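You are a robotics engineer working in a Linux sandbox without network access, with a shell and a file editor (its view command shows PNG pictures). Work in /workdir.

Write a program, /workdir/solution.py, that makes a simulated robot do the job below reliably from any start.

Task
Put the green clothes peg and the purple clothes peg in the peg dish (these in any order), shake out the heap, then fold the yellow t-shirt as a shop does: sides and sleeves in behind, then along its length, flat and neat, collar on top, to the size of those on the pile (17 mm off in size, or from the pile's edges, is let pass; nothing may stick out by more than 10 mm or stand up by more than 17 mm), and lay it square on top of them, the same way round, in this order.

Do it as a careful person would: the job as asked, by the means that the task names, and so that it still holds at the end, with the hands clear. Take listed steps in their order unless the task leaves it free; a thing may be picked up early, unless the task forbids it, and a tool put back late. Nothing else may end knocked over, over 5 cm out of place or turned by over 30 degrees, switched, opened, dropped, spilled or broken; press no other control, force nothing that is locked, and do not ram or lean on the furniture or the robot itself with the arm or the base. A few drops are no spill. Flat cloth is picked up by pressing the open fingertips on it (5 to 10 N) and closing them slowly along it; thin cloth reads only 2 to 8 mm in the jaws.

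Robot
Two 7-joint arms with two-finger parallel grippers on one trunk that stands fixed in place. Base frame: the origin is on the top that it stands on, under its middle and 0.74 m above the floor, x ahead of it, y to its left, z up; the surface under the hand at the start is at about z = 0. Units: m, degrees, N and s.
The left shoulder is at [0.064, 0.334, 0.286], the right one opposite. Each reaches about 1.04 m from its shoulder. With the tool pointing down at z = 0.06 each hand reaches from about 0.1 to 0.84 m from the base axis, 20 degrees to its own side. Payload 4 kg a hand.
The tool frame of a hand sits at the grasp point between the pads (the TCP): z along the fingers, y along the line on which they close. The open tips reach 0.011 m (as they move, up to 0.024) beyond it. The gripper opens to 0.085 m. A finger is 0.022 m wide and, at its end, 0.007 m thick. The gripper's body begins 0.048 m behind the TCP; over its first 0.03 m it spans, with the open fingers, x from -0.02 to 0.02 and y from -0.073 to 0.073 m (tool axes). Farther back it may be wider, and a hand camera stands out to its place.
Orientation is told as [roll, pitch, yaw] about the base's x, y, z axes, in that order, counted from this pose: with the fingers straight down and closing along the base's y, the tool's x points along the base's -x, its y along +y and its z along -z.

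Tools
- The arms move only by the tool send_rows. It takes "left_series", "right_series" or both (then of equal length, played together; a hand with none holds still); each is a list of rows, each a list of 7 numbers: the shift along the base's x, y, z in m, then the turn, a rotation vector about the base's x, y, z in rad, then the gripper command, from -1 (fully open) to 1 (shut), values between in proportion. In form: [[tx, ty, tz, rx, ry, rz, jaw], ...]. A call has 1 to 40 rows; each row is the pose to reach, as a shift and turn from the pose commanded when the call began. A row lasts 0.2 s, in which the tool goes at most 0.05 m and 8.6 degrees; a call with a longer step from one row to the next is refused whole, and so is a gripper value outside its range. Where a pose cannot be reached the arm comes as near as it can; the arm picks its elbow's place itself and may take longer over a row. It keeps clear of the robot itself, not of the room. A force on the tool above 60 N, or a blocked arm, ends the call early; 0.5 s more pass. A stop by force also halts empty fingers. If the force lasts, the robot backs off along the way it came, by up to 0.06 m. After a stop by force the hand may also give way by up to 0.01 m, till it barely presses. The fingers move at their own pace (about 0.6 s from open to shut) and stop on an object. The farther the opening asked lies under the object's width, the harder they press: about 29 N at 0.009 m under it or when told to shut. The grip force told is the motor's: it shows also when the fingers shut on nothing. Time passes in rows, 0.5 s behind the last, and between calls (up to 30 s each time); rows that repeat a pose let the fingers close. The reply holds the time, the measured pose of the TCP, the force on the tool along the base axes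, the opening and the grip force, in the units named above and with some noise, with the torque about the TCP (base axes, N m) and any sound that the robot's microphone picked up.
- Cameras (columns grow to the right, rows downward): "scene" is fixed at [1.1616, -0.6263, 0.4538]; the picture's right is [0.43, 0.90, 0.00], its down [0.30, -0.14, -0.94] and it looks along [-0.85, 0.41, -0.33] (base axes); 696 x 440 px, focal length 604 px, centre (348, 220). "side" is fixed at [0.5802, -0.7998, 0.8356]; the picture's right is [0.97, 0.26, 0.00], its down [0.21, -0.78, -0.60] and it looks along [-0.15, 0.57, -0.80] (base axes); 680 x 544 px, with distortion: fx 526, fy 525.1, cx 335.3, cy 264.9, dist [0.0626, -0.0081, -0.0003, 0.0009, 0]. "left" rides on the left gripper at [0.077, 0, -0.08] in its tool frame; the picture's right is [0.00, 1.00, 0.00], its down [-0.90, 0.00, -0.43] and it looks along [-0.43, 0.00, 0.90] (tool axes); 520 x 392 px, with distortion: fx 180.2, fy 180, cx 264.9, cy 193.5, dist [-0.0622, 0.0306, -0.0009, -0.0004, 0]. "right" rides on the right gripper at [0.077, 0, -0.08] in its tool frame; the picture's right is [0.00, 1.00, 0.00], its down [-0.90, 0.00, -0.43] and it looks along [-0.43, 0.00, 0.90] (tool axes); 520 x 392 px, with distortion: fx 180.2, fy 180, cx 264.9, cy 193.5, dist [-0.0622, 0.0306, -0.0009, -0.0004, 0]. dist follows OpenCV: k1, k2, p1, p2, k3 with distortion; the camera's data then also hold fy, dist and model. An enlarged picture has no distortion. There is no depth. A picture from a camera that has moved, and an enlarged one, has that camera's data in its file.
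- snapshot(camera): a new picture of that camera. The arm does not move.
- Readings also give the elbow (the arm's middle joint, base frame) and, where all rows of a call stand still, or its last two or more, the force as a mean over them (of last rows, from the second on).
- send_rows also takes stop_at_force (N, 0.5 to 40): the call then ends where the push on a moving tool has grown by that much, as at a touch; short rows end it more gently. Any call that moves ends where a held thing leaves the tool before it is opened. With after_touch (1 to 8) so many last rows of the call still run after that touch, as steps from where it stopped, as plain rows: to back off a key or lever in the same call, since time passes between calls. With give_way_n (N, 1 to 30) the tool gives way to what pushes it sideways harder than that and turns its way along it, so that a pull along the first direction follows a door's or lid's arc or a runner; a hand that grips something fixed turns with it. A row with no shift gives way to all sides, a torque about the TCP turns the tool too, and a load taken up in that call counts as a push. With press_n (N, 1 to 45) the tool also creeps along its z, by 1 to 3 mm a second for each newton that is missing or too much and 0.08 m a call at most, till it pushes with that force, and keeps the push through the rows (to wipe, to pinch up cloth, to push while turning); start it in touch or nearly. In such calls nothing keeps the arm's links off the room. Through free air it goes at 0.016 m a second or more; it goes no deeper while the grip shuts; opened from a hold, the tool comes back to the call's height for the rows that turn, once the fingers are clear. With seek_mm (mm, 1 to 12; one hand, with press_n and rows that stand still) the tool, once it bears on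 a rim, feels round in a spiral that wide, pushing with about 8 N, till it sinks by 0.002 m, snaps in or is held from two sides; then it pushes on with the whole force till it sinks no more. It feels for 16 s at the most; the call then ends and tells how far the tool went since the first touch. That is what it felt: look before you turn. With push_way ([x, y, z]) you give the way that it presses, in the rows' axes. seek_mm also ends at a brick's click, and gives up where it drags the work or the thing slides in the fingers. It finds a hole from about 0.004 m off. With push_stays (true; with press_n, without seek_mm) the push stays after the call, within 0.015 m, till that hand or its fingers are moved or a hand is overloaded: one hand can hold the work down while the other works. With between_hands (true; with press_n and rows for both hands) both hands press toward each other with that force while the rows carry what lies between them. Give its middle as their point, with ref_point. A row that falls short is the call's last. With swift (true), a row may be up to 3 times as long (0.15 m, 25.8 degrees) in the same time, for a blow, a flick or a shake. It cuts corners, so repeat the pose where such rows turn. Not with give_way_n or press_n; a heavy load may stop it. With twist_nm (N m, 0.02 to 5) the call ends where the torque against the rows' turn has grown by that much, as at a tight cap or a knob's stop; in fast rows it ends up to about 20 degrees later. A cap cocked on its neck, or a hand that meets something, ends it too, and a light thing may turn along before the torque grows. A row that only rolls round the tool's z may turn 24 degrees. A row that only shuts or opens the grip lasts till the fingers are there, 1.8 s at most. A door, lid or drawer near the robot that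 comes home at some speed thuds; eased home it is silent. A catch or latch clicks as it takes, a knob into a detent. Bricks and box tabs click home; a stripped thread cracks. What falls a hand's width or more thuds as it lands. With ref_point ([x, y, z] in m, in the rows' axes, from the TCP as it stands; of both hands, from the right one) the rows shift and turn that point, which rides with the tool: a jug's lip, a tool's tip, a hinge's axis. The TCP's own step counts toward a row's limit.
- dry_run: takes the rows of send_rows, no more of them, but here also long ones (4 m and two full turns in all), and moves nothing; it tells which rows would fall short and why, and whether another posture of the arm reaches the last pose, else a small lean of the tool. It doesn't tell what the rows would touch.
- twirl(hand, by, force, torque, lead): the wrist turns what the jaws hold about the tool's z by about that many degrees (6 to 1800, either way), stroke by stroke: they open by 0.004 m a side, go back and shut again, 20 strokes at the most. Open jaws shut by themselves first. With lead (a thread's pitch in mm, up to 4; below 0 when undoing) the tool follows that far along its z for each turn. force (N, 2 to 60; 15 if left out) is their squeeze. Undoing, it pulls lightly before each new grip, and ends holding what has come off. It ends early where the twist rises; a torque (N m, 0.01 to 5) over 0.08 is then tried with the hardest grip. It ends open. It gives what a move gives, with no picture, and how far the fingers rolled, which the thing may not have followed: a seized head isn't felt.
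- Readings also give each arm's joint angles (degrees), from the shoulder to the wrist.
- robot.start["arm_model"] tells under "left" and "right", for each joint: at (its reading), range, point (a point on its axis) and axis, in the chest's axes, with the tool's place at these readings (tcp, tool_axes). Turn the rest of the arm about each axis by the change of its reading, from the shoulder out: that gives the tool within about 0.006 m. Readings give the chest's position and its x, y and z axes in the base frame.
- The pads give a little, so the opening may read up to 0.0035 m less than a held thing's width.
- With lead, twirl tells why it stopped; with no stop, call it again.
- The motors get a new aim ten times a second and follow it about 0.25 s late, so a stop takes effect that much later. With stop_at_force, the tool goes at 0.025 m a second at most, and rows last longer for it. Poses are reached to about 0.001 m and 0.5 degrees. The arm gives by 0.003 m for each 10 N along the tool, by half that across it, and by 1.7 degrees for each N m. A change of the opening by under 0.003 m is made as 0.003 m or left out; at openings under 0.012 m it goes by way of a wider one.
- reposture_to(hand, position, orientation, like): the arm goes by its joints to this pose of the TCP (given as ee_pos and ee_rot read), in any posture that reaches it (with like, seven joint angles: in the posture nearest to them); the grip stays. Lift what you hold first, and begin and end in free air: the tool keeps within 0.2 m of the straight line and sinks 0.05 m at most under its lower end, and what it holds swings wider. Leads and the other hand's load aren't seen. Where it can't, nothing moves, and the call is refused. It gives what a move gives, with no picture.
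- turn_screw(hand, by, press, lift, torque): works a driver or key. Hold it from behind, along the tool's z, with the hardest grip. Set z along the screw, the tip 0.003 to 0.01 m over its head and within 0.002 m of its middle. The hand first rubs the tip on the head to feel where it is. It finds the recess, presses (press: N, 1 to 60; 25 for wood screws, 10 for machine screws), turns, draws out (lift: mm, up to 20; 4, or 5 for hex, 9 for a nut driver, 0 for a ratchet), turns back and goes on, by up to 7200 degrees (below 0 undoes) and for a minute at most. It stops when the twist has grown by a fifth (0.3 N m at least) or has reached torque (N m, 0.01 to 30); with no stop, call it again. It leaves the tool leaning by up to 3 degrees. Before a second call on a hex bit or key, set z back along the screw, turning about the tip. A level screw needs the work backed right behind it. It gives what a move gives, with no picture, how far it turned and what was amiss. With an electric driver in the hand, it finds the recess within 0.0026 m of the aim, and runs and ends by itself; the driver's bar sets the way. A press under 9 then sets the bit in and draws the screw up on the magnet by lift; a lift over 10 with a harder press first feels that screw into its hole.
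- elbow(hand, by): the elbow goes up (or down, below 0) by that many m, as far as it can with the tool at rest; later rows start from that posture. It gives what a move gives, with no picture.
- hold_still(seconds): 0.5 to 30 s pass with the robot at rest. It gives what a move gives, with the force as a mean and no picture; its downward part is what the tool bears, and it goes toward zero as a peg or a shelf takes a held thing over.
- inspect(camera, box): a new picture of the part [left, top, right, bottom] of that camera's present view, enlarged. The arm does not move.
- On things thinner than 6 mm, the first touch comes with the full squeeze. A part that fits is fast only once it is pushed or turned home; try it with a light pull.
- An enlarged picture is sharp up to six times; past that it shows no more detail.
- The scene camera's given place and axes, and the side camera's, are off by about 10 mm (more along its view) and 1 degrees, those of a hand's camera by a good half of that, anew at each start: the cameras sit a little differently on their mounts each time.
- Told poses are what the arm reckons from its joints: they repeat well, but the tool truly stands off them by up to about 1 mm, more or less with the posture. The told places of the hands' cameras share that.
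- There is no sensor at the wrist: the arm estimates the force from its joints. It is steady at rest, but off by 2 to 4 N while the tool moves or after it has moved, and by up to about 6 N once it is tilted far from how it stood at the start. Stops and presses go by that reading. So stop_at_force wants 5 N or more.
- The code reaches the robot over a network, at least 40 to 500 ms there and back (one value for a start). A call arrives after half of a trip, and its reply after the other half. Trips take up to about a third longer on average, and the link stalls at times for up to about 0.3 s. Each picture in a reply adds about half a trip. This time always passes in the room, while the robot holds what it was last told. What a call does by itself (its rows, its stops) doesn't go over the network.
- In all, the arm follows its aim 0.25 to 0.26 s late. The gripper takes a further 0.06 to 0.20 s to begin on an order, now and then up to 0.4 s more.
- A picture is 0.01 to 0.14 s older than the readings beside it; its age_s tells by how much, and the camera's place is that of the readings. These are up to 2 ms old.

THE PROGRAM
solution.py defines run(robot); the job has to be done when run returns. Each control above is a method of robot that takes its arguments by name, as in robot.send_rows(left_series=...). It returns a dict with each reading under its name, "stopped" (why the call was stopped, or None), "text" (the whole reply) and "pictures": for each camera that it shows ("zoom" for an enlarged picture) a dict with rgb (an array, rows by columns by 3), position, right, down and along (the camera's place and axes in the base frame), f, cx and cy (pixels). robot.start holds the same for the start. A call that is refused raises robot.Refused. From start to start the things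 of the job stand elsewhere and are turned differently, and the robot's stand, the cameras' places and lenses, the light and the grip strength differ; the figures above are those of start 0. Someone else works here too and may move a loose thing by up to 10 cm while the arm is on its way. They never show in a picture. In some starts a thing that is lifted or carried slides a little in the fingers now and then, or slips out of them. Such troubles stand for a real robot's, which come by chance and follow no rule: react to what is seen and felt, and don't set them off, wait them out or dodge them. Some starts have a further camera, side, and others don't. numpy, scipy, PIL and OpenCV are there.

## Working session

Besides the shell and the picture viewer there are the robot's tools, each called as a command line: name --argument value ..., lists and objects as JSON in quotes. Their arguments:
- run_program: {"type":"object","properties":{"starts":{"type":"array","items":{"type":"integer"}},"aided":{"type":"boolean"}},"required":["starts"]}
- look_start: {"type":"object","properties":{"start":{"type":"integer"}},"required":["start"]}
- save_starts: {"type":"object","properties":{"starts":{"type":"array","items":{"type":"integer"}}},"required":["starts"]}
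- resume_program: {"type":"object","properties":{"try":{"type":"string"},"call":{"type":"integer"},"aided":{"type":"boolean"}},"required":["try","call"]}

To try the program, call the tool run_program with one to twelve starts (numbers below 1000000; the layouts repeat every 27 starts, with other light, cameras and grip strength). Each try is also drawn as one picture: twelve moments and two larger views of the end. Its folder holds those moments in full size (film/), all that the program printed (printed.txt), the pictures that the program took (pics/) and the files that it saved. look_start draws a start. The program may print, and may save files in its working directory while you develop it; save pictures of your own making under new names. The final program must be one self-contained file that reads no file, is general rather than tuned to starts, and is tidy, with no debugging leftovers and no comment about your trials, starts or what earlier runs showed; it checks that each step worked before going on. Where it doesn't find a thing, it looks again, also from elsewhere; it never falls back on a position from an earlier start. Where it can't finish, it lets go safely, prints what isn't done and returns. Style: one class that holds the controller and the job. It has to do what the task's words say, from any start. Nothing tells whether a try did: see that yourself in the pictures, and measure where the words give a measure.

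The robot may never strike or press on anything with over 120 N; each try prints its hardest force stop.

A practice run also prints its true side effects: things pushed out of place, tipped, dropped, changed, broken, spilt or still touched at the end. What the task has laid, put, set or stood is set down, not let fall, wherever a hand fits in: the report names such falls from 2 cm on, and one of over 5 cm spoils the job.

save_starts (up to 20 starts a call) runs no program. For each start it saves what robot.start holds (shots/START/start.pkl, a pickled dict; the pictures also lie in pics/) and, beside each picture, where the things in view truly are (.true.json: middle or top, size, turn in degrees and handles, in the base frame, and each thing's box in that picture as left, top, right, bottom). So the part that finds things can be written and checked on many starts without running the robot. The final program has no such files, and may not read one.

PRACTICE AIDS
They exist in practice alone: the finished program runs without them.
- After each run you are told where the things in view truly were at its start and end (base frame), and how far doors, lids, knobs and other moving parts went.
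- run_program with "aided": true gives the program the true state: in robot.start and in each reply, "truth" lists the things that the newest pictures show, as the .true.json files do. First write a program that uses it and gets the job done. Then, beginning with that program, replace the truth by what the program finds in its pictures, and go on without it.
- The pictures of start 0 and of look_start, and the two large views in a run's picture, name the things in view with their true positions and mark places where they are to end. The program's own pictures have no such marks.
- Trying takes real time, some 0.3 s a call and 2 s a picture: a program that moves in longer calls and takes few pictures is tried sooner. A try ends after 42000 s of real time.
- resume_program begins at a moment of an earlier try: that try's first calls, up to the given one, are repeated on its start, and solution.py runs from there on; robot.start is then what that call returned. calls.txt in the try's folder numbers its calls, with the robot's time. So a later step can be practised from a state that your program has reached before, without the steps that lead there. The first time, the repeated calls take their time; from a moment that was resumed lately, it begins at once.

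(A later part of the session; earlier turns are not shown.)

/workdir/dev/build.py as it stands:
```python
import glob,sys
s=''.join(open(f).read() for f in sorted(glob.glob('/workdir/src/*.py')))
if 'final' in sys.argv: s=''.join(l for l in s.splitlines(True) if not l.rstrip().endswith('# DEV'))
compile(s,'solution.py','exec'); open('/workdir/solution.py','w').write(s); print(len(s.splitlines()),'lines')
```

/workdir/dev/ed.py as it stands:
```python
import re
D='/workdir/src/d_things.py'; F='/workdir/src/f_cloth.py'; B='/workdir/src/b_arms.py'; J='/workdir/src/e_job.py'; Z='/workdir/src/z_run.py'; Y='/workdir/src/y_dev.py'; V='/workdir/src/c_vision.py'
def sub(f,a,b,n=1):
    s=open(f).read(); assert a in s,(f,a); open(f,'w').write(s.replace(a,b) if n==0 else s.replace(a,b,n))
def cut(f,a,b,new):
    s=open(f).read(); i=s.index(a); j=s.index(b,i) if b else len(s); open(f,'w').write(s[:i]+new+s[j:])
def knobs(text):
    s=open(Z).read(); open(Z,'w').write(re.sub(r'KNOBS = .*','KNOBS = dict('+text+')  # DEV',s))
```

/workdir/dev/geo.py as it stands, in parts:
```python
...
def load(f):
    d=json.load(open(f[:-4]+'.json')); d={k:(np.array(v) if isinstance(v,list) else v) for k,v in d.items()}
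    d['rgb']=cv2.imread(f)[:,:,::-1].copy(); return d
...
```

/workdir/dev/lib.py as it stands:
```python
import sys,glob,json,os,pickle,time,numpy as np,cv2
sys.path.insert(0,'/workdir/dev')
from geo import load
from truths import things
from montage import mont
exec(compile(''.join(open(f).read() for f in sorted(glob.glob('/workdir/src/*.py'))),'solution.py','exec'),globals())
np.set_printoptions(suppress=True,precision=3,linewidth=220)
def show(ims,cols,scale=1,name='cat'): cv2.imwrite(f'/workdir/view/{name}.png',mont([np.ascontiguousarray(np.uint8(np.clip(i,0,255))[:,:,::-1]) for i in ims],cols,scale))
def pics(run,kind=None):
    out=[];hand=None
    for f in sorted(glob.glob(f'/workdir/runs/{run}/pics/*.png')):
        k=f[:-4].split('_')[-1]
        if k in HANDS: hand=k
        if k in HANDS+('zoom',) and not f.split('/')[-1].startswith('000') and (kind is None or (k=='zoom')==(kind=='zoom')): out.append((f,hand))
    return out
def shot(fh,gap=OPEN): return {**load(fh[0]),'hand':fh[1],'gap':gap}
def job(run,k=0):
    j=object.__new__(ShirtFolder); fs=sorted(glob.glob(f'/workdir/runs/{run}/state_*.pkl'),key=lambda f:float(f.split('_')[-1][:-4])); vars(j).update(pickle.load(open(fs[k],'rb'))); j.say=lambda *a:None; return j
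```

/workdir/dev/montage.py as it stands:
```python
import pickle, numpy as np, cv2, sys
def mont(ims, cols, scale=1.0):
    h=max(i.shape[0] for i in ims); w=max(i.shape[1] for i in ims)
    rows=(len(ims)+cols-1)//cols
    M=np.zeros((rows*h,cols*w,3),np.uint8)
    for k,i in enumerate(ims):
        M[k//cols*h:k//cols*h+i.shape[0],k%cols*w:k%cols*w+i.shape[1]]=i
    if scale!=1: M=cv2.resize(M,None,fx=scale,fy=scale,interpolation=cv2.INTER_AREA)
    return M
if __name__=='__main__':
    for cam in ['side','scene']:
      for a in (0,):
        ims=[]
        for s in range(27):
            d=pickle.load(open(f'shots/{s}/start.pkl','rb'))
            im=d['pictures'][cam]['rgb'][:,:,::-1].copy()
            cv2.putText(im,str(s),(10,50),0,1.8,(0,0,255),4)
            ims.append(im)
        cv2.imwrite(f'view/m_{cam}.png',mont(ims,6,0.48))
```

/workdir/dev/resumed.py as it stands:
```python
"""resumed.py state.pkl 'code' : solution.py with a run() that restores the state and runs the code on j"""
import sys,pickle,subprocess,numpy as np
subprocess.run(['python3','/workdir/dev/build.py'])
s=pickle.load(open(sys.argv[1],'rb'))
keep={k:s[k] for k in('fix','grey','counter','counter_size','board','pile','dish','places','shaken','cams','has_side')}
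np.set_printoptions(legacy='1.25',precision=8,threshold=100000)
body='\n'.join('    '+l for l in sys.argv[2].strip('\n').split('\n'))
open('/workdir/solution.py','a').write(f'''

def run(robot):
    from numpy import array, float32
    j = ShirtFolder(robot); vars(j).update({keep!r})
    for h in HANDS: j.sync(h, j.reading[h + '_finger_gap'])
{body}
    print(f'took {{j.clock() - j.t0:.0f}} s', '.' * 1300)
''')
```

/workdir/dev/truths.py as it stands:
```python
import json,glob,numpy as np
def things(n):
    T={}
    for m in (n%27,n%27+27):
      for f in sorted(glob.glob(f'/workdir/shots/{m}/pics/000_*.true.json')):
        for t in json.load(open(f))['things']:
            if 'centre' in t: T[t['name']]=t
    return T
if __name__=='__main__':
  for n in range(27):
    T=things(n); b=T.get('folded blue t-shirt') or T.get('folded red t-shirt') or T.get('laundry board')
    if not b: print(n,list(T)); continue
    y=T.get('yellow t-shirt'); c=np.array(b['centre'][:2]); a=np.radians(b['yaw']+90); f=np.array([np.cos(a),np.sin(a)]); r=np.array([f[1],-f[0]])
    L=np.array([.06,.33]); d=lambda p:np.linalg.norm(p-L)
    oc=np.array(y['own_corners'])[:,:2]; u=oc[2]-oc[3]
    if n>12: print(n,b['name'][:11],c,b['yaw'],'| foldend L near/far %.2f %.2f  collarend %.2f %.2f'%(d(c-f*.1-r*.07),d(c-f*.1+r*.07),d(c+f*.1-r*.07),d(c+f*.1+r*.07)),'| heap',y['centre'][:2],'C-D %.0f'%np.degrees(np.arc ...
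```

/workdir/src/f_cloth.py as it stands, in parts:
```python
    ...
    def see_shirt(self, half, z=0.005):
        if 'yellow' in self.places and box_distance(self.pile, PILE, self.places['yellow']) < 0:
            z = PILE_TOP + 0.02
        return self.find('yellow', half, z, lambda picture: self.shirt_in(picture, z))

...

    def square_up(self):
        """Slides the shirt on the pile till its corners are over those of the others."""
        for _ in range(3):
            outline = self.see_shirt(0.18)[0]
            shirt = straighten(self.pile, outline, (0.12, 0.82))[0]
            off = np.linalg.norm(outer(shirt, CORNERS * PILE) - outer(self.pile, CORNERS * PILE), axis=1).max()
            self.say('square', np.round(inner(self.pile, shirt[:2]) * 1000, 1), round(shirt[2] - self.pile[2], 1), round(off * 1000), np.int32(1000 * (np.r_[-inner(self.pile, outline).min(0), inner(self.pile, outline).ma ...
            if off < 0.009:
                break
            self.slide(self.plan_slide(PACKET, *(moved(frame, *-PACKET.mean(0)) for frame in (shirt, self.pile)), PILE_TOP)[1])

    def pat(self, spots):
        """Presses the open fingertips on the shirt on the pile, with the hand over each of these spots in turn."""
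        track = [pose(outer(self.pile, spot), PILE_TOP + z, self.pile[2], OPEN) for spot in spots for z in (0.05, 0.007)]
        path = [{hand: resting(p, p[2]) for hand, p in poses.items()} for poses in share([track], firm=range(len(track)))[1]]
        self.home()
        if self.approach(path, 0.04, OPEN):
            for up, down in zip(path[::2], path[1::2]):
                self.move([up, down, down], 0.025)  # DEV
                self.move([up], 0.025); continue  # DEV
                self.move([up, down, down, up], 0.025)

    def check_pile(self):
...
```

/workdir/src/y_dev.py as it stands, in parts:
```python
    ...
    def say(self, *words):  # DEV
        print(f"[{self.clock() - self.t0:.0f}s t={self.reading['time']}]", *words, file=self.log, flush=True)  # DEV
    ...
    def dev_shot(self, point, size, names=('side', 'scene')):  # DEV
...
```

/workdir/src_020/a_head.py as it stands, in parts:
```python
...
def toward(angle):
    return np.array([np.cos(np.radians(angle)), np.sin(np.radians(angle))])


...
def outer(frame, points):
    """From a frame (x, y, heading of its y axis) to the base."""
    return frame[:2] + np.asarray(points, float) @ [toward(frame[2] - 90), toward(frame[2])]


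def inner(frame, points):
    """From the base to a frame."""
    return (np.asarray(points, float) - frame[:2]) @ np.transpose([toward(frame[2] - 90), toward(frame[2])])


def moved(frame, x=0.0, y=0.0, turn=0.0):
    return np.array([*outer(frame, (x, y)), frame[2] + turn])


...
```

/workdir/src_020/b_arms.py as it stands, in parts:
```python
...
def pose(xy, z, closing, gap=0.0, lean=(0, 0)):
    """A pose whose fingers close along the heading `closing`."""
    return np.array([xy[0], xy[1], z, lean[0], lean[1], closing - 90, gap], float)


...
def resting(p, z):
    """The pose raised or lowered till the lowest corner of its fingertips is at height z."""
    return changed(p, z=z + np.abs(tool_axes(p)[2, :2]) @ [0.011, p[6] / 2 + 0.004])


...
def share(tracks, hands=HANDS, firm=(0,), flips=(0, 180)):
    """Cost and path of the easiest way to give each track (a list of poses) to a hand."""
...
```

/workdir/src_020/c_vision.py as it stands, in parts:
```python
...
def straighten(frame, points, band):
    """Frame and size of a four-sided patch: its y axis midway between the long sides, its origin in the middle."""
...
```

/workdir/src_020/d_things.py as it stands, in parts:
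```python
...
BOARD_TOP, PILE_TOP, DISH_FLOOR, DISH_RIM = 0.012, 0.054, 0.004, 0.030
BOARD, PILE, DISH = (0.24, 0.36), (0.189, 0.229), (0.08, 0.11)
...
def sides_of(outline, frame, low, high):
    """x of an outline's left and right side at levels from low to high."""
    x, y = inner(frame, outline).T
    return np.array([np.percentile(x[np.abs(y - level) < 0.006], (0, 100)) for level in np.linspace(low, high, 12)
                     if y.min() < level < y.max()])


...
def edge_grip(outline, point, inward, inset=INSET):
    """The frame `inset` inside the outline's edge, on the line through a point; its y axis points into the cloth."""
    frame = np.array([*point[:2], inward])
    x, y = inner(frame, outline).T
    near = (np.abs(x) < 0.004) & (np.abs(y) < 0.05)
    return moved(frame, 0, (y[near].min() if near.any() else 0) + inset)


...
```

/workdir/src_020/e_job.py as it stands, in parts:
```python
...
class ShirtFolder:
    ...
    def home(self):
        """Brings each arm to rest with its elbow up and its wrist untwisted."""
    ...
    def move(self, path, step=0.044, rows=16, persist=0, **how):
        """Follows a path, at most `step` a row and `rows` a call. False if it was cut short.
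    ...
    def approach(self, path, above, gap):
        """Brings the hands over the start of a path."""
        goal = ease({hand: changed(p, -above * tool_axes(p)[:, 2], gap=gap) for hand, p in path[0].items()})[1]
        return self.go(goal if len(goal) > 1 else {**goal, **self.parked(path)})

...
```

```bash
cd /workdir; sed 's/  */ /g' runs/021_start50/log.txt | grep -v ' pat ' | cut -c1-260; cd dev; python3 rev.py 021_start50 a,side
```

```text
[14s t=444.4] go 15 l [0.4, 0.3, 0.34, 0.0, 0.0, 180.0, 0.085] F[3.1, -0.2, 1.1] g0.0852 J[-56, 26, -91, 92, -153, -88, 144] r [0.424, -0.142, 0.295, 7.879, 1.387, 189.983, 0.085] F[1.0, 1.8, 0.0] g0.0852 J[90, 25, 88, 99, -27, 72, 12]
[24s t=445.5] BLUE [([0.476, -0.126, 0.043], 0.0)]
[24s t=445.5] TRUTH {'centre': [0.487, -0.141, 0.069], 'corners': [[0.562, -0.225, 0.081], [0.586, -0.044, 0.055], [0.414, -0.019, 0.06], [0.398, -0.228, 0.065]], 'top_z': 0.101, 'own_corners': [[0.448, -0.065, 0.055], [0.565, -0.065, 0.055], [0.454, -0.099, 0
[26s t=445.5] square [12.3 3.9] -6.0 28 [-8 -4 19 6]
[94s t=468.7] go 13 l [0.4, 0.3, 0.34, 0.1, 0.0, 180.2, 0.085] F[0.7, 0.2, -0.8] g0.0852 J[0, 4, -5, 94, 0, 81, -5] r [0.49, -0.124, 0.128, 0.0, 0.0, 265.492, 0.085] F[0.6, 0.3, 0.7] g0.0852 J[11, 34, -21, 94, 14, 53, 47]
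[127s t=470.3] slide 5 r [0.49, -0.124, 0.058, 0.0, 0.0, 265.492, 0.085] F[-0.4, -0.8, 12.3] g0.0855 J[13, 40, -18, 97, 17, 44, 44]
[187s t=471.5] slide 3 r [0.477, -0.128, 0.058, 0.0, 0.0, 271.472, 0.085] F[4.2, 3.1, 9.2] g0.0864 J[12, 39, -20, 100, 19, 42, 48]
[230s t=473.1] slide 5 r [0.477, -0.128, 0.138, 0.0, 0.0, 271.472, 0.085] F[0.4, 2.4, 0.9] g0.0852 J[9, 32, -23, 96, 15, 54, 52]
[237s t=474.9] go 6 l [0.4, 0.3, 0.34, 0.1, 0.0, 180.2, 0.085] F[0.3, 0.0, -0.7] g0.0852 J[0, 4, -5, 94, 0, 81, -5] r [0.479, -0.193, 0.295, 0.656, 7.973, 265.299, 0.085] F[1.5, 0.6, -0.2] g0.0852 J[-7, 18, -27, 87, 1, 72, 66]
[249s t=476.1] BLUE [([0.476, -0.126, 0.043], 0.0)]
[249s t=476.1] TRUTH {'centre': [0.485, -0.143, 0.068], 'corners': [[0.559, -0.229, 0.088], [0.582, -0.038, 0.053], [0.407, -0.022, 0.063], [0.398, -0.233, 0.062]], 'top_z': 0.101, 'own_corners': [[0.446, -0.069, 0.055], [0.565, -0.063, 0.056], [0.453, -0.106,
[251s t=476.1] square [8.5 2.5] -4.3 20 [-5 -1 15 5]
[285s t=485.8] go 13 l [0.4, 0.3, 0.34, 0.1, 0.0, 180.2, 0.085] F[0.8, 0.1, -0.8] g0.0852 J[0, 4, -5, 94, 0, 81, -5] r [0.486, -0.125, 0.128, 0.0, 0.0, 267.197, 0.085] F[0.2, 1.2, 1.1] g0.0852 J[11, 34, -20, 95, 14, 53, 49]
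[313s t=487.4] slide 5 r [0.486, -0.125, 0.058, 0.0, 0.0, 267.197, 0.085] F[-1.0, 0.5, 10.7] g0.0855 J[13, 40, -18, 98, 17, 43, 47]
[387s t=488.6] slide 3 r [0.477, -0.128, 0.058, 0.0, 0.0, 271.472, 0.085] F[3.0, 3.6, 8.3] g0.0864 J[13, 39, -19, 100, 18, 42, 49]
[441s t=490.4] slide 5 r [0.477, -0.128, 0.138, 0.0, 0.0, 271.472, 0.085] F[0.5, 1.7, 0.2] g0.0852 J[10, 32, -22, 96, 14, 54, 52]
[449s t=492.2] go 6 l [0.4, 0.3, 0.34, 0.1, 0.0, 180.2, 0.085] F[0.6, 0.2, -0.4] g0.0852 J[0, 4, -5, 94, 0, 81, -5] r [0.478, -0.195, 0.295, 0.676, 7.971, 265.153, 0.085] F[0.6, 1.5, 1.1] g0.0852 J[-7, 18, -26, 87, 0, 72, 66]
[459s t=493.4] BLUE [([0.476, -0.126, 0.043], 0.0)]
[459s t=493.4] TRUTH {'centre': [0.484, -0.143, 0.068], 'corners': [[0.398, -0.235, 0.062], [0.56, -0.23, 0.087], [0.578, -0.036, 0.055], [0.405, -0.024, 0.064]], 'top_z': 0.101, 'own_corners': [[0.444, -0.07, 0.056], [0.565, -0.063, 0.057], [0.452, -0.107, 0.
[461s t=493.4] square [7.1 0.8] -3.4 15 [-4 0 14 4]
[491s t=503.2] go 13 l [0.4, 0.3, 0.34, 0.1, 0.0, 180.2, 0.085] F[0.9, 0.2, -0.2] g0.0852 J[0, 4, -5, 94, 0, 81, -5] r [0.484, -0.127, 0.128, 0.0, 0.0, 268.079, 0.085] F[0.4, 1.9, 1.1] g0.0852 J[11, 34, -21, 95, 14, 53, 49]
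[520s t=504.8] slide 5 r [0.484, -0.127, 0.058, 0.0, 0.0, 268.079, 0.085] F[-1.1, 0.1, 10.3] g0.0855 J[13, 40, -19, 98, 17, 44, 47]
[576s t=506.0] slide 3 r [0.477, -0.128, 0.058, 0.0, 0.0, 271.472, 0.085] F[1.5, 2.1, 7.8] g0.0864 J[12, 39, -19, 100, 18, 43, 49]
[622s t=507.2] slide 5 r [0.477, -0.128, 0.138, 0.0, 0.0, 271.472, 0.085] F[0.4, 0.9, 1.2] g0.0852 J[11, 35, -22, 97, 16, 50, 51] SHORT stopped in row 4 (right hand): the held thing left the tool; the commanded pose is now the measured one [[0.4772, -0.1277, 0
[651s t=514.1] go 8 l [0.4, 0.3, 0.34, 0.1, 0.0, 180.2, 0.085] F[0.8, 0.3, -0.2] g0.0852 J[0, 4, -5, 94, 0, 81, -5] r [0.413, -0.13, 0.144, 0.0, 0.0, 181.472, 0.085] F[2.7, 1.1, 1.1] g0.0852 J[22, 24, -9, 106, 5, 49, -33]
[1077s t=532.2] go 6 l [0.4, 0.3, 0.34, 0.1, 0.0, 180.2, 0.085] F[0.7, 0.1, -0.1] g0.0852 J[0, 4, -5, 94, 0, 81, -5] r [0.417, -0.128, 0.295, 7.97, -0.692, 175.04, 0.085] F[0.1, 0.5, 0.2] g0.0852 J[25, 10, -9, 95, 7, 68, -41]
[1087s t=533.4] BLUE [([0.476, -0.126, 0.043], 0.0)]
[1087s t=533.4] TRUTH {'centre': [0.483, -0.145, 0.066], 'corners': [[0.559, -0.243, 0.072], [0.578, -0.035, 0.056], [0.402, -0.026, 0.061], [0.396, -0.236, 0.059]], 'top_z': 0.087, 'own_corners': [[0.443, -0.07, 0.055], [0.565, -0.063, 0.056], [0.452, -0.106,
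[1089s t=533.4] placed [-0.0052 0.009 0.004 0.0032] True [[-88, -89, -89, -89, -91, -88], [94, 94, 100, 104, 108, 108]] [-0.0918 -0.1196] [0.1091 0.1177]
[1093s t=535.9] go 3 l [0.4, 0.3, 0.34, 0.1, 0.0, 180.2, 0.085] F[0.7, 0.2, 0.1] g0.0852 J[0, 4, -5, 94, 0, 81, -5] r [0.414, -0.123, 0.295, 7.979, -0.58, 175.842, 0.085] F[1.0, 1.1, 0.9] g0.0852 J[26, 10, -9, 95, 7, 68, -41]
[1105s t=538.4] thickness 2 r [0.419, -0.053, 0.295, 7.979, -0.58, 175.842, 0.085] F[0.9, 2.2, -0.4] g0.0852 J[33, 17, -11, 87, 9, 71, -50]
[1113s t=539.5] thick 0.023 0.032999999999999995 [[0.049, -0.028], [-0.055, 0.014], [-0.028, 0.016]]
[1140s t=547.3] go 9 l [0.4, 0.3, 0.34, 0.1, 0.0, 180.2, 0.085] F[0.9, 0.2, -0.4] g0.0852 J[0, 4, -5, 94, 0, 81, -5] r [0.527, -0.154, 0.144, 0.0, 0.0, 181.472, 0.085] F[1.0, 1.3, 0.8] g0.0852 J[16, 34, -7, 88, 4, 57, -23]
[1383s t=557.8] go 6 l [0.4, 0.3, 0.34, 0.1, 0.0, 180.2, 0.085] F[0.7, 0.3, -0.5] g0.0852 J[0, 4, -5, 94, 0, 81, -5] r [0.42, -0.128, 0.295, 7.967, -0.721, 174.831, 0.085] F[1.9, 0.8, 0.3] g0.0852 J[28, 10, -5, 95, 6, 67, -40]
[1394s t=558.9] BLUE [([0.476, -0.126, 0.043], 0.0)]
[1394s t=558.9] TRUTH {'centre': [0.483, -0.145, 0.066], 'corners': [[0.559, -0.244, 0.071], [0.578, -0.035, 0.055], [0.427, -0.004, 0.062], [0.395, -0.236, 0.06]], 'top_z': 0.085, 'own_corners': [[0.443, -0.07, 0.055], [0.565, -0.063, 0.056], [0.451, -0.106, 
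[1396s t=558.9] placed [-0.0049 0.0096 0.0047 0.0033] True [[-89, -89, -89, -89, -90, -89], [94, 95, 101, 105, 109, 108]] [-0.0906 -0.1203] [0.1096 0.1178]
[1401s t=561.4] go 3 l [0.4, 0.3, 0.34, 0.1, 0.0, 180.2, 0.085] F[0.9, 0.2, 0.1] g0.0852 J[0, 4, -5, 94, 0, 81, -5] r [0.414, -0.123, 0.295, 7.979, -0.58, 175.842, 0.085] F[1.0, 1.8, 0.0] g0.0852 J[29, 10, -5, 96, 6, 67, -40]
[1410s t=564.0] thickness 2 r [0.419, -0.053, 0.295, 7.979, -0.58, 175.842, 0.085] F[1.5, 1.1, 0.8] g0.0852 J[35, 16, -7, 87, 8, 70, -49]
[1417s t=565.1] thick 0.022 0.030999999999999993 []
[1426s t=568.7] go 8 l [0.4, 0.3, 0.34, 0.0, 0.0, 180.0, 0.085] F[1.4, 0.9, -0.1] g0.0852 J[0, 4, -5, 93, 0, 81, -5] r [0.4, -0.3, 0.34, 0.0, 0.0, 180.0, 0.085] F[1.3, 0.7, 1.0] g0.0852 J[8, 4, 3, 94, 0, 82, -3]
10
```

View /workdir/view/cat.png

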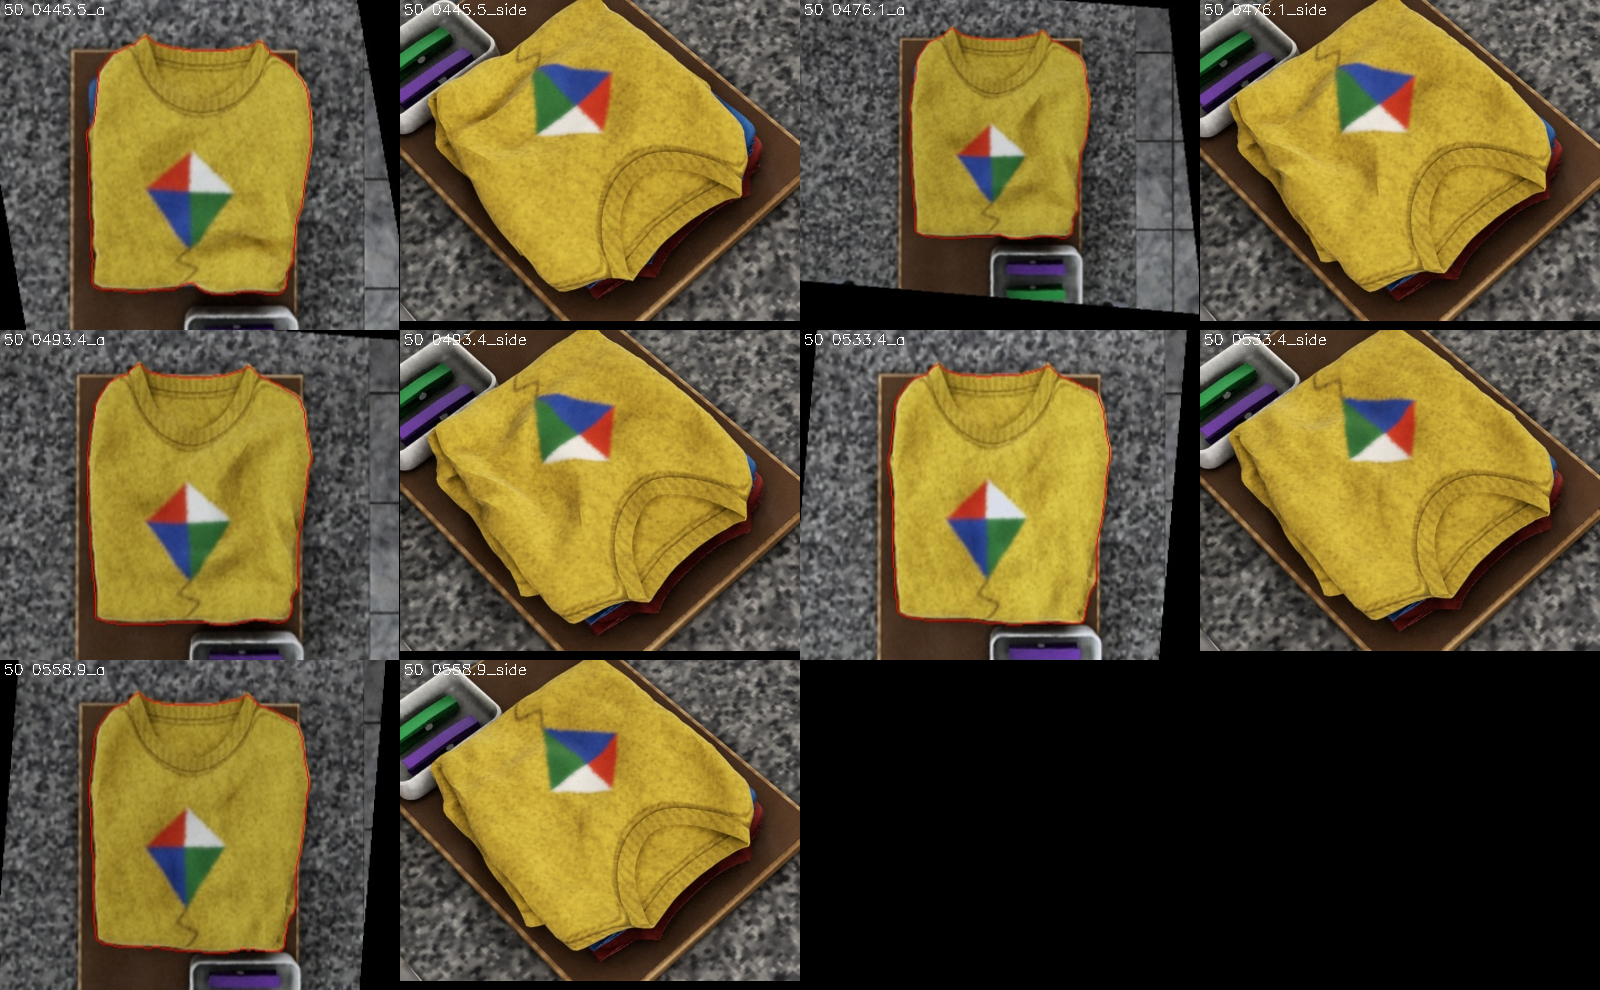

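```bash
cd /workdir/dev && cat > stacks3.py <<'E'
from lib import *
import re,ast,glob
def poses(l):
    return {m[0]:np.array(eval(m[1])) for m in re.findall(r' ([lr]) (\[[^\]]*\]) F(\[[^\]]*\]) g([0-9.]*) J(\[[^\]]*\])',l)}
R=[]
for run in sorted(glob.glob('/workdir/runs/01[679]_*')+glob.glob('/workdir/runs/020*')):
    L=open(run+'/log.txt').read().split('\n'); name=run.split('/')[-1]
    idx=[i for i,l in enumerate(L) if '] placed' in l and 'False' not in l]
    if not idx: continue
    i=idx[0]; pile=job(name,-1).pile
    j=max(k for k in range(i) if '] packet' in L[k]); seg=L[j:i]
    pin=[poses(x) for x in seg if '    pinch' in x][-1]; T=[poses(x) for x in seg if re.search('    (turn_over|stack) ',x)]; T=[t for t in T if len(t)==2]
    hang=[t for t in T if t['l'][2]>.27][-1]; lay=T[-1]
    order=sorted('lr',key=lambda h:inner(pile,lay[h][:2])[0])
    def side(q,h): return np.sign(toward(lay[h][5])@toward(pile[2]-90))*(q[h][3:5]@toward(q[h][5]))
    def alo(q,h): return np.sign(toward(lay[h][5]+90)@toward(pile[2]))*(q[h][3:5]@toward(q[h][5]+90))
    S=np.array([[side(q,h) for h in order] for q in(pin,hang,lay)]); A=np.array([[alo(q,h) for h in order] for q in(pin,hang,lay)])
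    mh,ml=(np.mean([inner(pile,q[h][:2]) for h in 'lr'],0)*1e3 for q in (hang,lay)); dy=np.diff([inner(pile,lay[h][:2])[1] for h in order])[0]*1e3
    sides=np.array(ast.literal_eval(re.search(r'\[\[.*?\]\]',L[i])[0])); mid=sides.mean(0); w=np.diff(sides,axis=0)[0]
    fold,col=mid[:2].mean(),mid[-2:].mean()
    print(f'{name:13s} side',np.int32(S).tolist(),'along',np.int32(A).tolist(),'hands x %.0f %.0f dy %.0f'%(mh[0],ml[0],dy),'fold %.0f collar %.0f'%(fold,col),'w',w[:2].mean(),w[-2:].mean())
    R.append([(S[1]-S[0]).mean(),(S[2]-S[0]).mean(),np.diff(A[0])[0],np.diff(A[1])[0],np.diff(A[2])[0],dy,np.diff(S[1]-S[0])[0],fold-ml[0],col-mh[0],w[-2:].mean(),w[:2].mean()])
R=np.array(R); names='dside_hang dside_lay dalong_pin dalong_hang dalong_lay dy splay'.split()
for k,n in (7,'fold'),(8,'collar'),(9,'wcol'),(10,'wfold'):
    print(n,'sd %.1f'%R[:,k].std(),[(m,round(np.corrcoef(R[:,i],R[:,k])[0,1],2),round(np.polyfit(R[:,i],R[:,k],1)[0],2)) for i,m in enumerate(names)])
np.save('/tmp/R.npy',R)
for k,cols in (7,[1]),(8,[0]),(8,[0,3]),(8,[0,4]),(8,[0,2]),(8,[0,2,4]):
    A=np.c_[R[:,cols],np.ones(len(R))]; c=np.linalg.lstsq(A,R[:,k],rcond=None)[0]; r=R[:,k]-A@c; print(k,cols,c,'sd %.1f'%r.std(),np.int32(r))
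E
python3 stacks3.py
```

```text
016_start144  side [[11, -11], [11, -17], [12, -11]] along [[-9, -9], [0, 0], [13, 31]] hands x -156 -0 dy -1 fold -1 collar 1 w 175.5 174.0
016_start223  side [[30, 0], [11, -17], [0, -11]] along [[-10, -9], [0, 0], [31, -10]] hands x 42 0 dy 2 fold 2 collar 3 w 181.5 186.5
016_start27   side [[0, -23], [17, -14], [29, -5]] along [[-10, -9], [-1, 0], [0, 25]] hands x -198 0 dy -1 fold 4 collar 12 w 176.5 182.0
016_start31   side [[5, -17], [16, -15], [11, -18]] along [[-9, -9], [2, -1], [25, 18]] hands x -162 0 dy 2 fold 4 collar 6 w 182.0 182.0
016_start48   side [[6, -18], [11, -17], [6, -11]] along [[-10, -10], [0, 0], [25, 1]] hands x 136 -0 dy -1 fold 0 collar 2 w 175.5 178.0
017_start29   side [[6, -17], [19, -13], [45, 0]] along [[-10, -10], [-2, 0], [-20, 25]] hands x -209 0 dy 3 fold 9 collar 12 w 178.5 178.0
017_start35   side [[6, -17], [23, -12], [29, -5]] along [[-9, -10], [6, 0], [31, 13]] hands x -215 0 dy 0 fold 0 collar 5 w 182.5 193.0
017_start47   side [[11, -12], [11, -17], [14, 0]] along [[-10, -9], [0, 0], [-29, 24]] hands x -208 -0 dy 3 fold 1 collar -6 w 175.5 184.5
017_start53   side [[11, -11], [11, -18], [11, -12]] along [[-9, -10], [0, 0], [13, 30]] hands x -178 0 dy 6 fold 5 collar -5 w 175.5 193.5
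017_start55   side [[0, -24], [11, -17], [12, -12]] along [[-10, -10], [0, 0], [12, 31]] hands x -185 -0 dy -1 fold -2 collar -2 w 177.5 185.5
019_start30   side [[12, -12], [12, -17], [11, -5]] along [[-10, -9], [0, -11], [30, -11]] hands x 0 -1 dy 13 fold 5 collar 4 w 176.5 181.5
019_start46   side [[12, -11], [35, -6], [27, 0]] along [[-9, -10], [0, 0], [-23, 25]] hands x -5 -5 dy -12 fold -3 collar 0 w 177.5 181.0
019_start56   side [[23, 0], [41, 0], [45, 0]] along [[-9, -10], [-6, 0], [-20, 25]] hands x -5 -5 dy -14 fold -6 collar 2 w 186.0 194.0
019_start69   side [[11, -11], [41, 0], [39, 0]] along [[-9, -9], [5, 0], [-14, 24]] hands x -4 -4 dy -10 fold -4 collar 2 w 184.5 192.0
019_start74   side [[6, -18], [17, -12], [14, 0]] along [[-10, -9], [-18, 5], [-29, 25]] hands x -3 -4 dy -19 fold -5 collar -3 w 177.5 186.5
020_start107  side [[42, 5], [12, -12], [-5, -6]] along [[-10, -10], [5, -12], [43, -10]] hands x 3 4 dy 16 fold -4 collar -8 w 187.0 204.5
020_start33   side [[12, -12], [18, -12], [11, -11]] along [[-9, -9], [0, 6], [18, 25]] hands x -0 1 dy 4 fold -6 collar -11 w 181.0 179.5
020_start41   side [[6, -17], [23, -12], [24, -6]] along [[-10, -9], [0, 0], [24, 6]] hands x -2 -3 dy 4 fold -3 collar 1 w 185.0 178.5
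020_start50   side [[0, -29], [12, -12], [12, 0]] along [[-10, -9], [5, -11], [30, -4]] hands x -0 -1 dy 8 fold 5 collar 15 w 179.5 195.5
020_start51   side [[18, -6], [36, -6], [23, -6]] along [[-10, -10], [0, 0], [31, 0]] hands x -2 -0 dy 10 fold -2 collar -6 w 183.0 187.5
020_start75   side [[5, -17], [17, -11], [6, -11]] along [[-9, -10], [0, 0], [24, 0]] hands x -1 1 dy 7 fold 0 collar 2 w 183.5 186.5
fold sd 4.0 [('dside_hang', np.float64(0.3), np.float64(0.11)), ('dside_lay', np.float64(0.52), np.float64(0.16)), ('dalong_pin', np.float64(0.15), np.float64(1110.59)), ('dalong_hang', np.float64(-0.07), np.float64(-0.03)), ('dalong_lay', np.float64(0.17), np.float64(0.02)), ('dy', np.float64(-0.03), np.float64(-0.02)), ('splay', np.float64(-0.17), np.float64(-0.09))]
collar sd 104.2 [('dside_hang', np.float64(0.13), np.float64(1.25)), ('dside_lay', np.float64(0.38), np.float64(2.94)), ('dalong_pin', np.float64(-0.06), np.float64(-11529.35)), ('dalong_hang', np.float64(-0.0), np.float64(-0.06)), ('dalong_lay', np.float64(0.4), np.float64(1.2)), ('dy', np.float64(0.03), np.float64(0.36)), ('splay', np.float64(-0.08), np.float64(-1.09))]
wcol sd 7.2 [('dside_hang', np.float64(-0.21), np.float64(-0.14)), ('dside_lay', np.float64(-0.29), np.float64(-0.15)), ('dalong_pin', np.float64(-0.18), np.float64(-2375.58)), ('dalong_hang', np.float64(-0.41), np.float64(-0.35)), ('dalong_lay', np.float64(-0.24), np.float64(-0.05)), ('dy', np.float64(0.15), np.float64(0.13)), ('splay', np.float64(0.32), np.float64(0.32))]
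wfold sd 3.7 [('dside_hang', np.float64(-0.01), np.float64(-0.0)), ('dside_lay', np.float64(-0.23), np.float64(-0.06)), ('dalong_pin', np.float64(-0.23), np.float64(-1578.53)), ('dalong_hang', np.float64(-0.23), np.float64(-0.1)), ('dalong_lay', np.float64(-0.33), np.float64(-0.03)), ('dy', np.float64(0.11), np.float64(0.05)), ('splay', np.float64(-0.07), np.float64(-0.03))]
7 [1] [ 0.155 -0.296] sd 3.4 [ 0  5  0  3  0  4 -2  0  5 -3  5  0 -1 -2 -2 -3 -7 -2  2 -1  0]
8 [0] [ 1.255 59.717] sd 103.4 [ 101  -76  132  100 -197  150  146  145  117  112  -52  -72  -64  -79  -71  -40  -74  -71  -63  -74  -68]
8 [0, 3] [ 1.326 -0.41  58.858] sd 103.3 [ 102  -74  132   98 -196  151  143  146  118  112  -55  -72  -62  -82  -61  -45  -71  -71  -71  -74  -67]
8 [0, 4] [-0.56   1.269 63.768] sd 95.3 [  68  -59  122  116 -165  105  185   67   84  101   -8 -110 -109  -95 -127  -19  -80  -30    5  -24  -25]
8 [0, 2] [    1.195 -8125.762    60.703] sd 103.3 [  96  -69  136   97 -197  152  145  147  111  115  -47  -80  -72  -80  -64  -44  -73  -68  -59  -73  -72]
8 [0, 2, 4] [  -0.542 7256.874    1.294   62.966] sd 95.3 [  71  -65  118  118 -164  102  187   64   89   99  -11 -105 -103  -95 -135  -15  -81  -32    2  -24  -20]
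```

```bash
cd /workdir/dev && sed -i 's/    sides=np.array(ast/    mh[0]*=abs(mh[0])<10\n    sides=np.array(ast/' stacks3.py && cat >> stacks3.py <<'E'
import matplotlib; matplotlib.use('Agg')
E
sed -i '$d' stacks3.py; python3 stacks3.py | tail -10 | sed 's/np.float64//g'; python3 -c "
import numpy as np
R=np.load('/tmp/R.npy'); np.set_printoptions(suppress=True,precision=1); print(R[np.argsort(R[:,1])][:,[0,1,4,5,7,8]])"
```

```text
fold sd 4.0 [('dside_hang', (0.3), (0.11)), ('dside_lay', (0.52), (0.16)), ('dalong_pin', (0.15), (1110.59)), ('dalong_hang', (-0.07), (-0.03)), ('dalong_lay', (0.17), (0.02)), ('dy', (-0.03), (-0.02)), ('splay', (-0.17), (-0.09))]
collar sd 6.8 [('dside_hang', (0.58), (0.37)), ('dside_lay', (0.66), (0.33)), ('dalong_pin', (0.07), (866.07)), ('dalong_hang', (-0.12), (-0.1)), ('dalong_lay', (0.11), (0.02)), ('dy', (-0.28), (-0.22)), ('splay', (-0.24), (-0.22))]
wcol sd 7.2 [('dside_hang', (-0.21), (-0.14)), ('dside_lay', (-0.29), (-0.15)), ('dalong_pin', (-0.18), (-2375.58)), ('dalong_hang', (-0.41), (-0.35)), ('dalong_lay', (-0.24), (-0.05)), ('dy', (0.15), (0.13)), ('splay', (0.32), (0.32))]
wfold sd 3.7 [('dside_hang', (-0.01), (-0.0)), ('dside_lay', (-0.23), (-0.06)), ('dalong_pin', (-0.23), (-1578.53)), ('dalong_hang', (-0.23), (-0.1)), ('dalong_lay', (-0.33), (-0.03)), ('dy', (0.11), (0.05)), ('splay', (-0.07), (-0.03))]
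7 [1] [ 0.155 -0.296] sd 3.4 [ 0  5  0  3  0  4 -2  0  5 -3  5  0 -1 -2 -2 -3 -7 -2  2 -1  0]
8 [0] [0.372 0.427] sd 5.5 [  1   9   6   3   0   8   0  -5  -4  -5   4   0   2  -1  -4  -2 -12  -1   8  -7   0]
8 [0, 3] [ 0.408 -0.208 -0.008] sd 5.3 [  2  10   6   2   0   9  -1  -5  -4  -5   2   0   3  -3   0  -5 -10  -1   4  -7   0]
8 [0, 4] [ 0.42  -0.033  0.32 ] sd 5.4 [  2   9   6   3   0   9   0  -3  -3  -5   3   0   3  -1  -2  -3 -12  -2   7  -8  -1]
8 [0, 2] [   0.387 1967.072    0.189] sd 5.4 [  2   7   5   4   0   8   0  -6  -3  -6   3   1   4  -1  -5  -1 -12  -2   7  -7   0]
8 [0, 2, 4] [   0.424 1634.475   -0.028    0.14 ] sd 5.4 [  3   7   5   3   0   9   0  -4  -2  -5   2   2   5  -1  -4  -2 -12  -2   6  -8   0]
[[-24.  -30.  -54.   16.4  -8.8 -11.2]
 [-18.  -21.  -42.    2.    2.2   3.2]
 [  3.   -0.    6.    4.5  -7.3 -10.6]
 [ -3.   -0.   18.    5.6   5.2  -5.2]
 [ -3.    0.   18.   -0.8  -0.9   1. ]
 [  6.8   3.   -6.    1.5   3.5   6.5]
 [  9.    3.  -30.   10.1  -1.   -3.8]
 [  3.    3.  -24.   -1.4   0.3   2. ]
 [ -3.    3.  -42.   13.1   5.4   3.9]
 [  9.    3.  -24.    6.9  -0.4   3. ]
 [ -3.    7.2  54.1   2.5   1.4  -6.2]
 [  9.   10.6  45.3 -14.2  -0.1   6.3]
 [  9.   12.   18.   -0.6  -2.1  -1.8]
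 [  9.   13.2  54.1 -19.3  -1.1  -0.4]
 [ 15.   14.   48.5 -12.4   2.    5.9]
 [ 12.   15.  -18.    4.   -0.2   3.5]
 [ 11.2  18.  -18.    0.2   0.2   5. ]
 [ 21.   19.8  39.6 -10.2  -0.1   6.6]
 [ 15.   21.  -36.    7.9   6.   14.8]
 [ 13.4  24.   24.   -1.4   3.7  11.5]
 [  9.1  28.6  45.3   2.9   9.1  12.5]]
```

```bash
cd /workdir/dev && python3 - <<'E'
s=open('stacks3.py').read()
s=s.replace("    R.append([","""    t=float(re.search(r't=([0-9.]*)',L[j])[1]); st=pickle.load(open(run+'/state_%.0f.pkl'%t,'rb')); fr=np.array(re.search(r'packet \\[([^\\]]*)\\]',L[j])[1].split(),float)
    o=st['outline']; y0=inner(fr,o)[:,1].min(); ps=-sides_of(o,fr,y0+.03,y0+.17)*1e3; pm=ps.mean(1); q=inner(fr,o); bb=-(q[:,0].min()+q[:,0].max())/2*1e3
    g=[inner(fr,edge_grip(o,outer(fr,(x,y0)),fr[2],0)[:2])[1]*1e3 for x in (.062,-.062)]
    print('              packet fold %.0f collar %.0f bb %.0f w %.0f %.0f slant %.0f'%(pm[:4].mean(),pm[-4:].mean(),bb,-np.diff(ps[:4]).mean(),-np.diff(ps[-4:]).mean(),g[1]-g[0]))
    X.append([pm[:4].mean(),pm[-4:].mean(),bb,-np.diff(ps[-4:]).mean(),g[1]-g[0]])
    R.append([""").replace("R=[]","R=[];X=[]")
s=s[:s.index("R=np.array(R)")]+'''R=np.c_[R,X]; names='dside_hang dside_lay dalong_pin dalong_hang dalong_lay dy splay F C WC WF pfold pcol bb pw slant'.split()
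for k,n in (7,'fold'),(8,'collar'),(9,'wcol'):
    print(n,'sd %.1f'%R[:,k].std(),[(m,float(round(np.corrcoef(R[:,i],R[:,k])[0,1],2)),float(round(np.polyfit(R[:,i],R[:,k],1)[0],2))) for i,m in enumerate(names) if i>10])
for k,cols in (7,[1]),(7,[1,11]),(7,[1,13]),(8,[1]),(8,[1,12]),(8,[1,13]),(8,[1,15]),(8,[1,13,15]),(8,[0,13,15]),(8,[1,13,15,4]),(8,[1,13,15,5]),(8,[1,13,15,3]):
    A=np.c_[R[:,cols],np.ones(len(R))]; c=np.linalg.lstsq(A,R[:,k],rcond=None)[0]; r=R[:,k]-A@c; print(names[k],[names[i] for i in cols],c,'sd %.1f'%r.std(),np.int32(r))
'''
open('stacks4.py','w').write(s)
E
python3 stacks4.py | cut -c1-200
```

```text
016_start144  side [[11, -11], [11, -17], [12, -11]] along [[-9, -9], [0, 0], [13, 31]] hands x -0 -0 dy -1 fold -1 collar 1 w 175.5 174.0
              packet fold 0 collar 1 bb -0 w 189 185 slant 1
016_start223  side [[30, 0], [11, -17], [0, -11]] along [[-10, -9], [0, 0], [31, -10]] hands x 0 0 dy 2 fold 2 collar 3 w 181.5 186.5
              packet fold -0 collar 1 bb 1 w 189 179 slant -2
016_start27   side [[0, -23], [17, -14], [29, -5]] along [[-10, -9], [-1, 0], [0, 25]] hands x -0 0 dy -1 fold 4 collar 12 w 176.5 182.0
              packet fold 0 collar 0 bb 0 w 191 186 slant 1
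016_start31   side [[5, -17], [16, -15], [11, -18]] along [[-9, -9], [2, -1], [25, 18]] hands x -0 0 dy 2 fold 4 collar 6 w 182.0 182.0
              packet fold 2 collar -0 bb 1 w 192 184 slant -2
016_start48   side [[6, -18], [11, -17], [6, -11]] along [[-10, -10], [0, 0], [25, 1]] hands x 0 -0 dy -1 fold 0 collar 2 w 175.5 178.0
              packet fold -1 collar -1 bb -1 w 190 183 slant 2
017_start29   side [[6, -17], [19, -13], [45, 0]] along [[-10, -10], [-2, 0], [-20, 25]] hands x -0 0 dy 3 fold 9 collar 12 w 178.5 178.0
              packet fold -2 collar -1 bb -1 w 192 184 slant -3
017_start35   side [[6, -17], [23, -12], [29, -5]] along [[-9, -10], [6, 0], [31, 13]] hands x -0 0 dy 0 fold 0 collar 5 w 182.5 193.0
              packet fold -0 collar 0 bb -0 w 192 187 slant -0
017_start47   side [[11, -12], [11, -17], [14, 0]] along [[-10, -9], [0, 0], [-29, 24]] hands x -0 -0 dy 3 fold 1 collar -6 w 175.5 184.5
              packet fold 0 collar -1 bb 0 w 185 178 slant -3
017_start53   side [[11, -11], [11, -18], [11, -12]] along [[-9, -10], [0, 0], [13, 30]] hands x -0 0 dy 6 fold 5 collar -5 w 175.5 193.5
              packet fold 1 collar -0 bb 1 w 187 186 slant -5
017_start55   side [[0, -24], [11, -17], [12, -12]] along [[-10, -10], [0, 0], [12, 31]] hands x -0 -0 dy -1 fold -2 collar -2 w 177.5 185.5
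              packet fold -1 collar -0 bb -1 w 190 183 slant 0
019_start30   side [[12, -12], [12, -17], [11, -5]] along [[-10, -9], [0, -11], [30, -11]] hands x 0 -1 dy 13 fold 5 collar 4 w 176.5 181.5
              packet fold 1 collar -1 bb 1 w 190 184 slant -1
019_start46   side [[12, -11], [35, -6], [27, 0]] along [[-9, -10], [0, 0], [-23, 25]] hands x -5 -5 dy -12 fold -3 collar 0 w 177.5 181.0
              packet fold 0 collar -0 bb 1 w 187 178 slant -2
019_start56   side [[23, 0], [41, 0], [45, 0]] along [[-9, -10], [-6, 0], [-20, 25]] hands x -5 -5 dy -14 fold -6 collar 2 w 186.0 194.0
              packet fold 0 collar -0 bb 1 w 190 184 slant 0
019_start69   side [[11, -11], [41, 0], [39, 0]] along [[-9, -9], [5, 0], [-14, 24]] hands x -4 -4 dy -10 fold -4 collar 2 w 184.5 192.0
              packet fold -1 collar 0 bb 0 w 189 187 slant -2
019_start74   side [[6, -18], [17, -12], [14, 0]] along [[-10, -9], [-18, 5], [-29, 25]] hands x -3 -4 dy -19 fold -5 collar -3 w 177.5 186.5
              packet fold -2 collar -7 bb -1 w 176 168 slant 3
020_start107  side [[42, 5], [12, -12], [-5, -6]] along [[-10, -10], [5, -12], [43, -10]] hands x 3 4 dy 16 fold -4 collar -8 w 187.0 204.5
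              packet fold -3 collar -0 bb -3 w 196 188 slant -0
020_start33   side [[12, -12], [18, -12], [11, -11]] along [[-9, -9], [0, 6], [18, 25]] hands x -0 1 dy 4 fold -6 collar -11 w 181.0 179.5
              packet fold -5 collar -3 bb -5 w 199 190 slant -6
020_start41   side [[6, -17], [23, -12], [24, -6]] along [[-10, -9], [0, 0], [24, 6]] hands x -2 -3 dy 4 fold -3 collar 1 w 185.0 178.5
              packet fold -0 collar -0 bb -1 w 188 188 slant 2
020_start50   side [[0, -29], [12, -12], [12, 0]] along [[-10, -9], [5, -11], [30, -4]] hands x -0 -1 dy 8 fold 5 collar 15 w 179.5 195.5
              packet fold -1 collar 0 bb -0 w 191 184 slant 3
020_start51   side [[18, -6], [36, -6], [23, -6]] along [[-10, -10], [0, 0], [31, 0]] hands x -2 -0 dy 10 fold -2 collar -6 w 183.0 187.5
              packet fold 1 collar -1 bb 0 w 194 187 slant -2
020_start75   side [[5, -17], [17, -11], [6, -11]] along [[-9, -10], [0, 0], [24, 0]] hands x -1 1 dy 7 fold 0 collar 2 w 183.5 186.5
              packet fold -2 collar 0 bb -2 w 192 184 slant -0
fold sd 4.0 [('pfold', 0.61, 1.66), ('pcol', 0.25, 0.61), ('bb', 0.61, 1.65), ('pw', -0.2, -0.17), ('slant', 0.05, 0.09)]
collar sd 6.8 [('pfold', 0.41, 1.87), ('pcol', 0.3, 1.26), ('bb', 0.44, 2.01), ('pw', -0.09, -0.13), ('slant', 0.43, 1.22)]
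wcol sd 7.2 [('pfold', -0.09, -0.43), ('pcol', 0.11, 0.5), ('bb', 0.04, 0.2), ('pw', 0.11, 0.16), ('slant', 0.03, 0.1)]
F ['dside_lay'] [ 0.155 -0.296] sd 3.4 [ 0  5  0  3  0  4 -2  0  5 -3  5  0 -1 -2 -2 -3 -7 -2  2 -1  0]
F ['dside_lay', 'pfold'] [0.125 1.44  0.722] sd 2.7 [-1  4  0  0  0  6 -2  0  3 -3  2  0 -2 -2  0 -1 -1 -2  3 -3  2]
F ['dside_lay', 'bb'] [0.126 1.44  0.573] sd 2.7 [-1  2  0  1  0  6 -2  0  2 -2  3 -1 -3 -3 -1 -1  0 -1  3 -2  1]
C ['dside_lay'] [ 0.335 -0.141] sd 5.1 [  1  10   3   5   1   3   0  -8  -5  -5   2   1   2   0  -4  -1 -10  -1   7  -4   2]
C ['dside_lay', 'pcol'] [0.35  1.501 0.729] sd 4.5 [ 0  8  2  5  1  2 -2 -8 -5 -6  3  0  2 -1  4 -1 -6 -2  6 -4  1]
C ['dside_lay', 'bb'] [0.304 1.505 0.768] sd 4.6 [ 0  7  3  3  1  5 -1 -9 -7 -4  1  0  0  0 -3  1 -3  0  8 -5  4]
C ['dside_lay', 'slant'] [0.3   0.827 0.719] sd 4.7 [ 0 10  2  6  0  5 -1 -6 -1 -6  2  2  2  1 -7 -2 -6 -3  5 -4  1]
C ['dside_lay', 'bb', 'slant'] [0.276 1.398 0.748 1.481] sd 4.2 [-1  7  2  4  0  6 -1 -7 -4 -5  1  1  0  0 -6  0  0 -2  6 -5  4]
C ['dside_hang', 'bb', 'slant'] [0.304 1.563 0.805 2.078] sd 4.6 [ 0  6  3  2  0 11  0 -5 -4 -5  2  0  0  0 -5 -1  0 -2  6 -7  1]
C ['dside_lay', 'bb', 'slant', 'dalong_lay'] [ 0.373  1.542  0.474 -0.063  0.888] sd 3.9 [ 1  6  2  3  0  7 -3 -5 -4 -4 -1  2  2  1 -2  0  0 -3  3 -7  3]
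C ['dside_lay', 'bb', 'slant', 'dy'] [0.3   1.501 0.788 0.1   1.307] sd 4.2 [ 0  8  1  4  0  6 -1 -8 -4 -5  0  2  1  1 -4  0  0 -2  4 -6  3]
C ['dside_lay', 'bb', 'slant', 'dalong_hang'] [ 0.305  1.269  0.724 -0.187  0.961] sd 3.9 [ 0  8  2  4  0  6 -2 -7 -3 -5  0  1  1  0 -1 -2  0 -2  2 -4  4]
```

```bash
cd /workdir/dev && python3 - <<'E'
from ed import *
cut(F,'    def square_up(self):','    def pat(self, spots):','''    def square_up(self):
        """Pushes each edge of the shirt that juts out over the pile back with the open fingers."""
        for _ in range(4):
            outline = self.see_shirt(0.18)[0]
            edges = [moved(moved(self.pile, turn=90 * k), 0, PILE[1 - k % 2] / 2) for k in (1, 2, 3)]
            edge = max(edges, key=lambda edge: inner(edge, outline)[:, 1].max())
            x, y = inner(edge, outline).T
            shirt = straighten(self.pile, outline, (0.12, 0.82))[0]  # DEV
            self.say('square', np.round(inner(self.pile, shirt[:2]) * 1000, 1), round(shirt[2] - self.pile[2], 1), np.int32(1000 * (np.r_[-inner(self.pile, outline).min(0), inner(self.pile, outline).max(0)] - np.tile(PILE, 2) / 2)))  # DEV
            if y.max() < 0.009:
                break
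            middle = np.clip(np.median(x[y > y.max() - 0.008]), -0.03, 0.03)
            track = [pose(outer(edge, (middle, out + 0.011)), PILE_TOP - 0.004, edge[2] + 90, 0.06) for out in (y.max() + 0.008, 0.002)]
            beside, pushed = ({hand: resting(p, p[2]) for hand, p in poses.items()} for poses in share([track], firm=(0, 1))[1])
            self.home()
            if self.approach([beside, pushed], 0.06, 0.06):
                self.move([beside], 0.02)
                self.move([pushed, pushed], 0.006)
                self.dev_shot([*self.pile[:2], 0.07], 0.33)  # DEV
                self.move([beside], 0.02)

''')
E
cd .. && python3 dev/resumed.py runs/020_start50/state_478.pkl "
j.square_up()
j.flatten()
j.withdraw()"
```

```text
1645 lines
```

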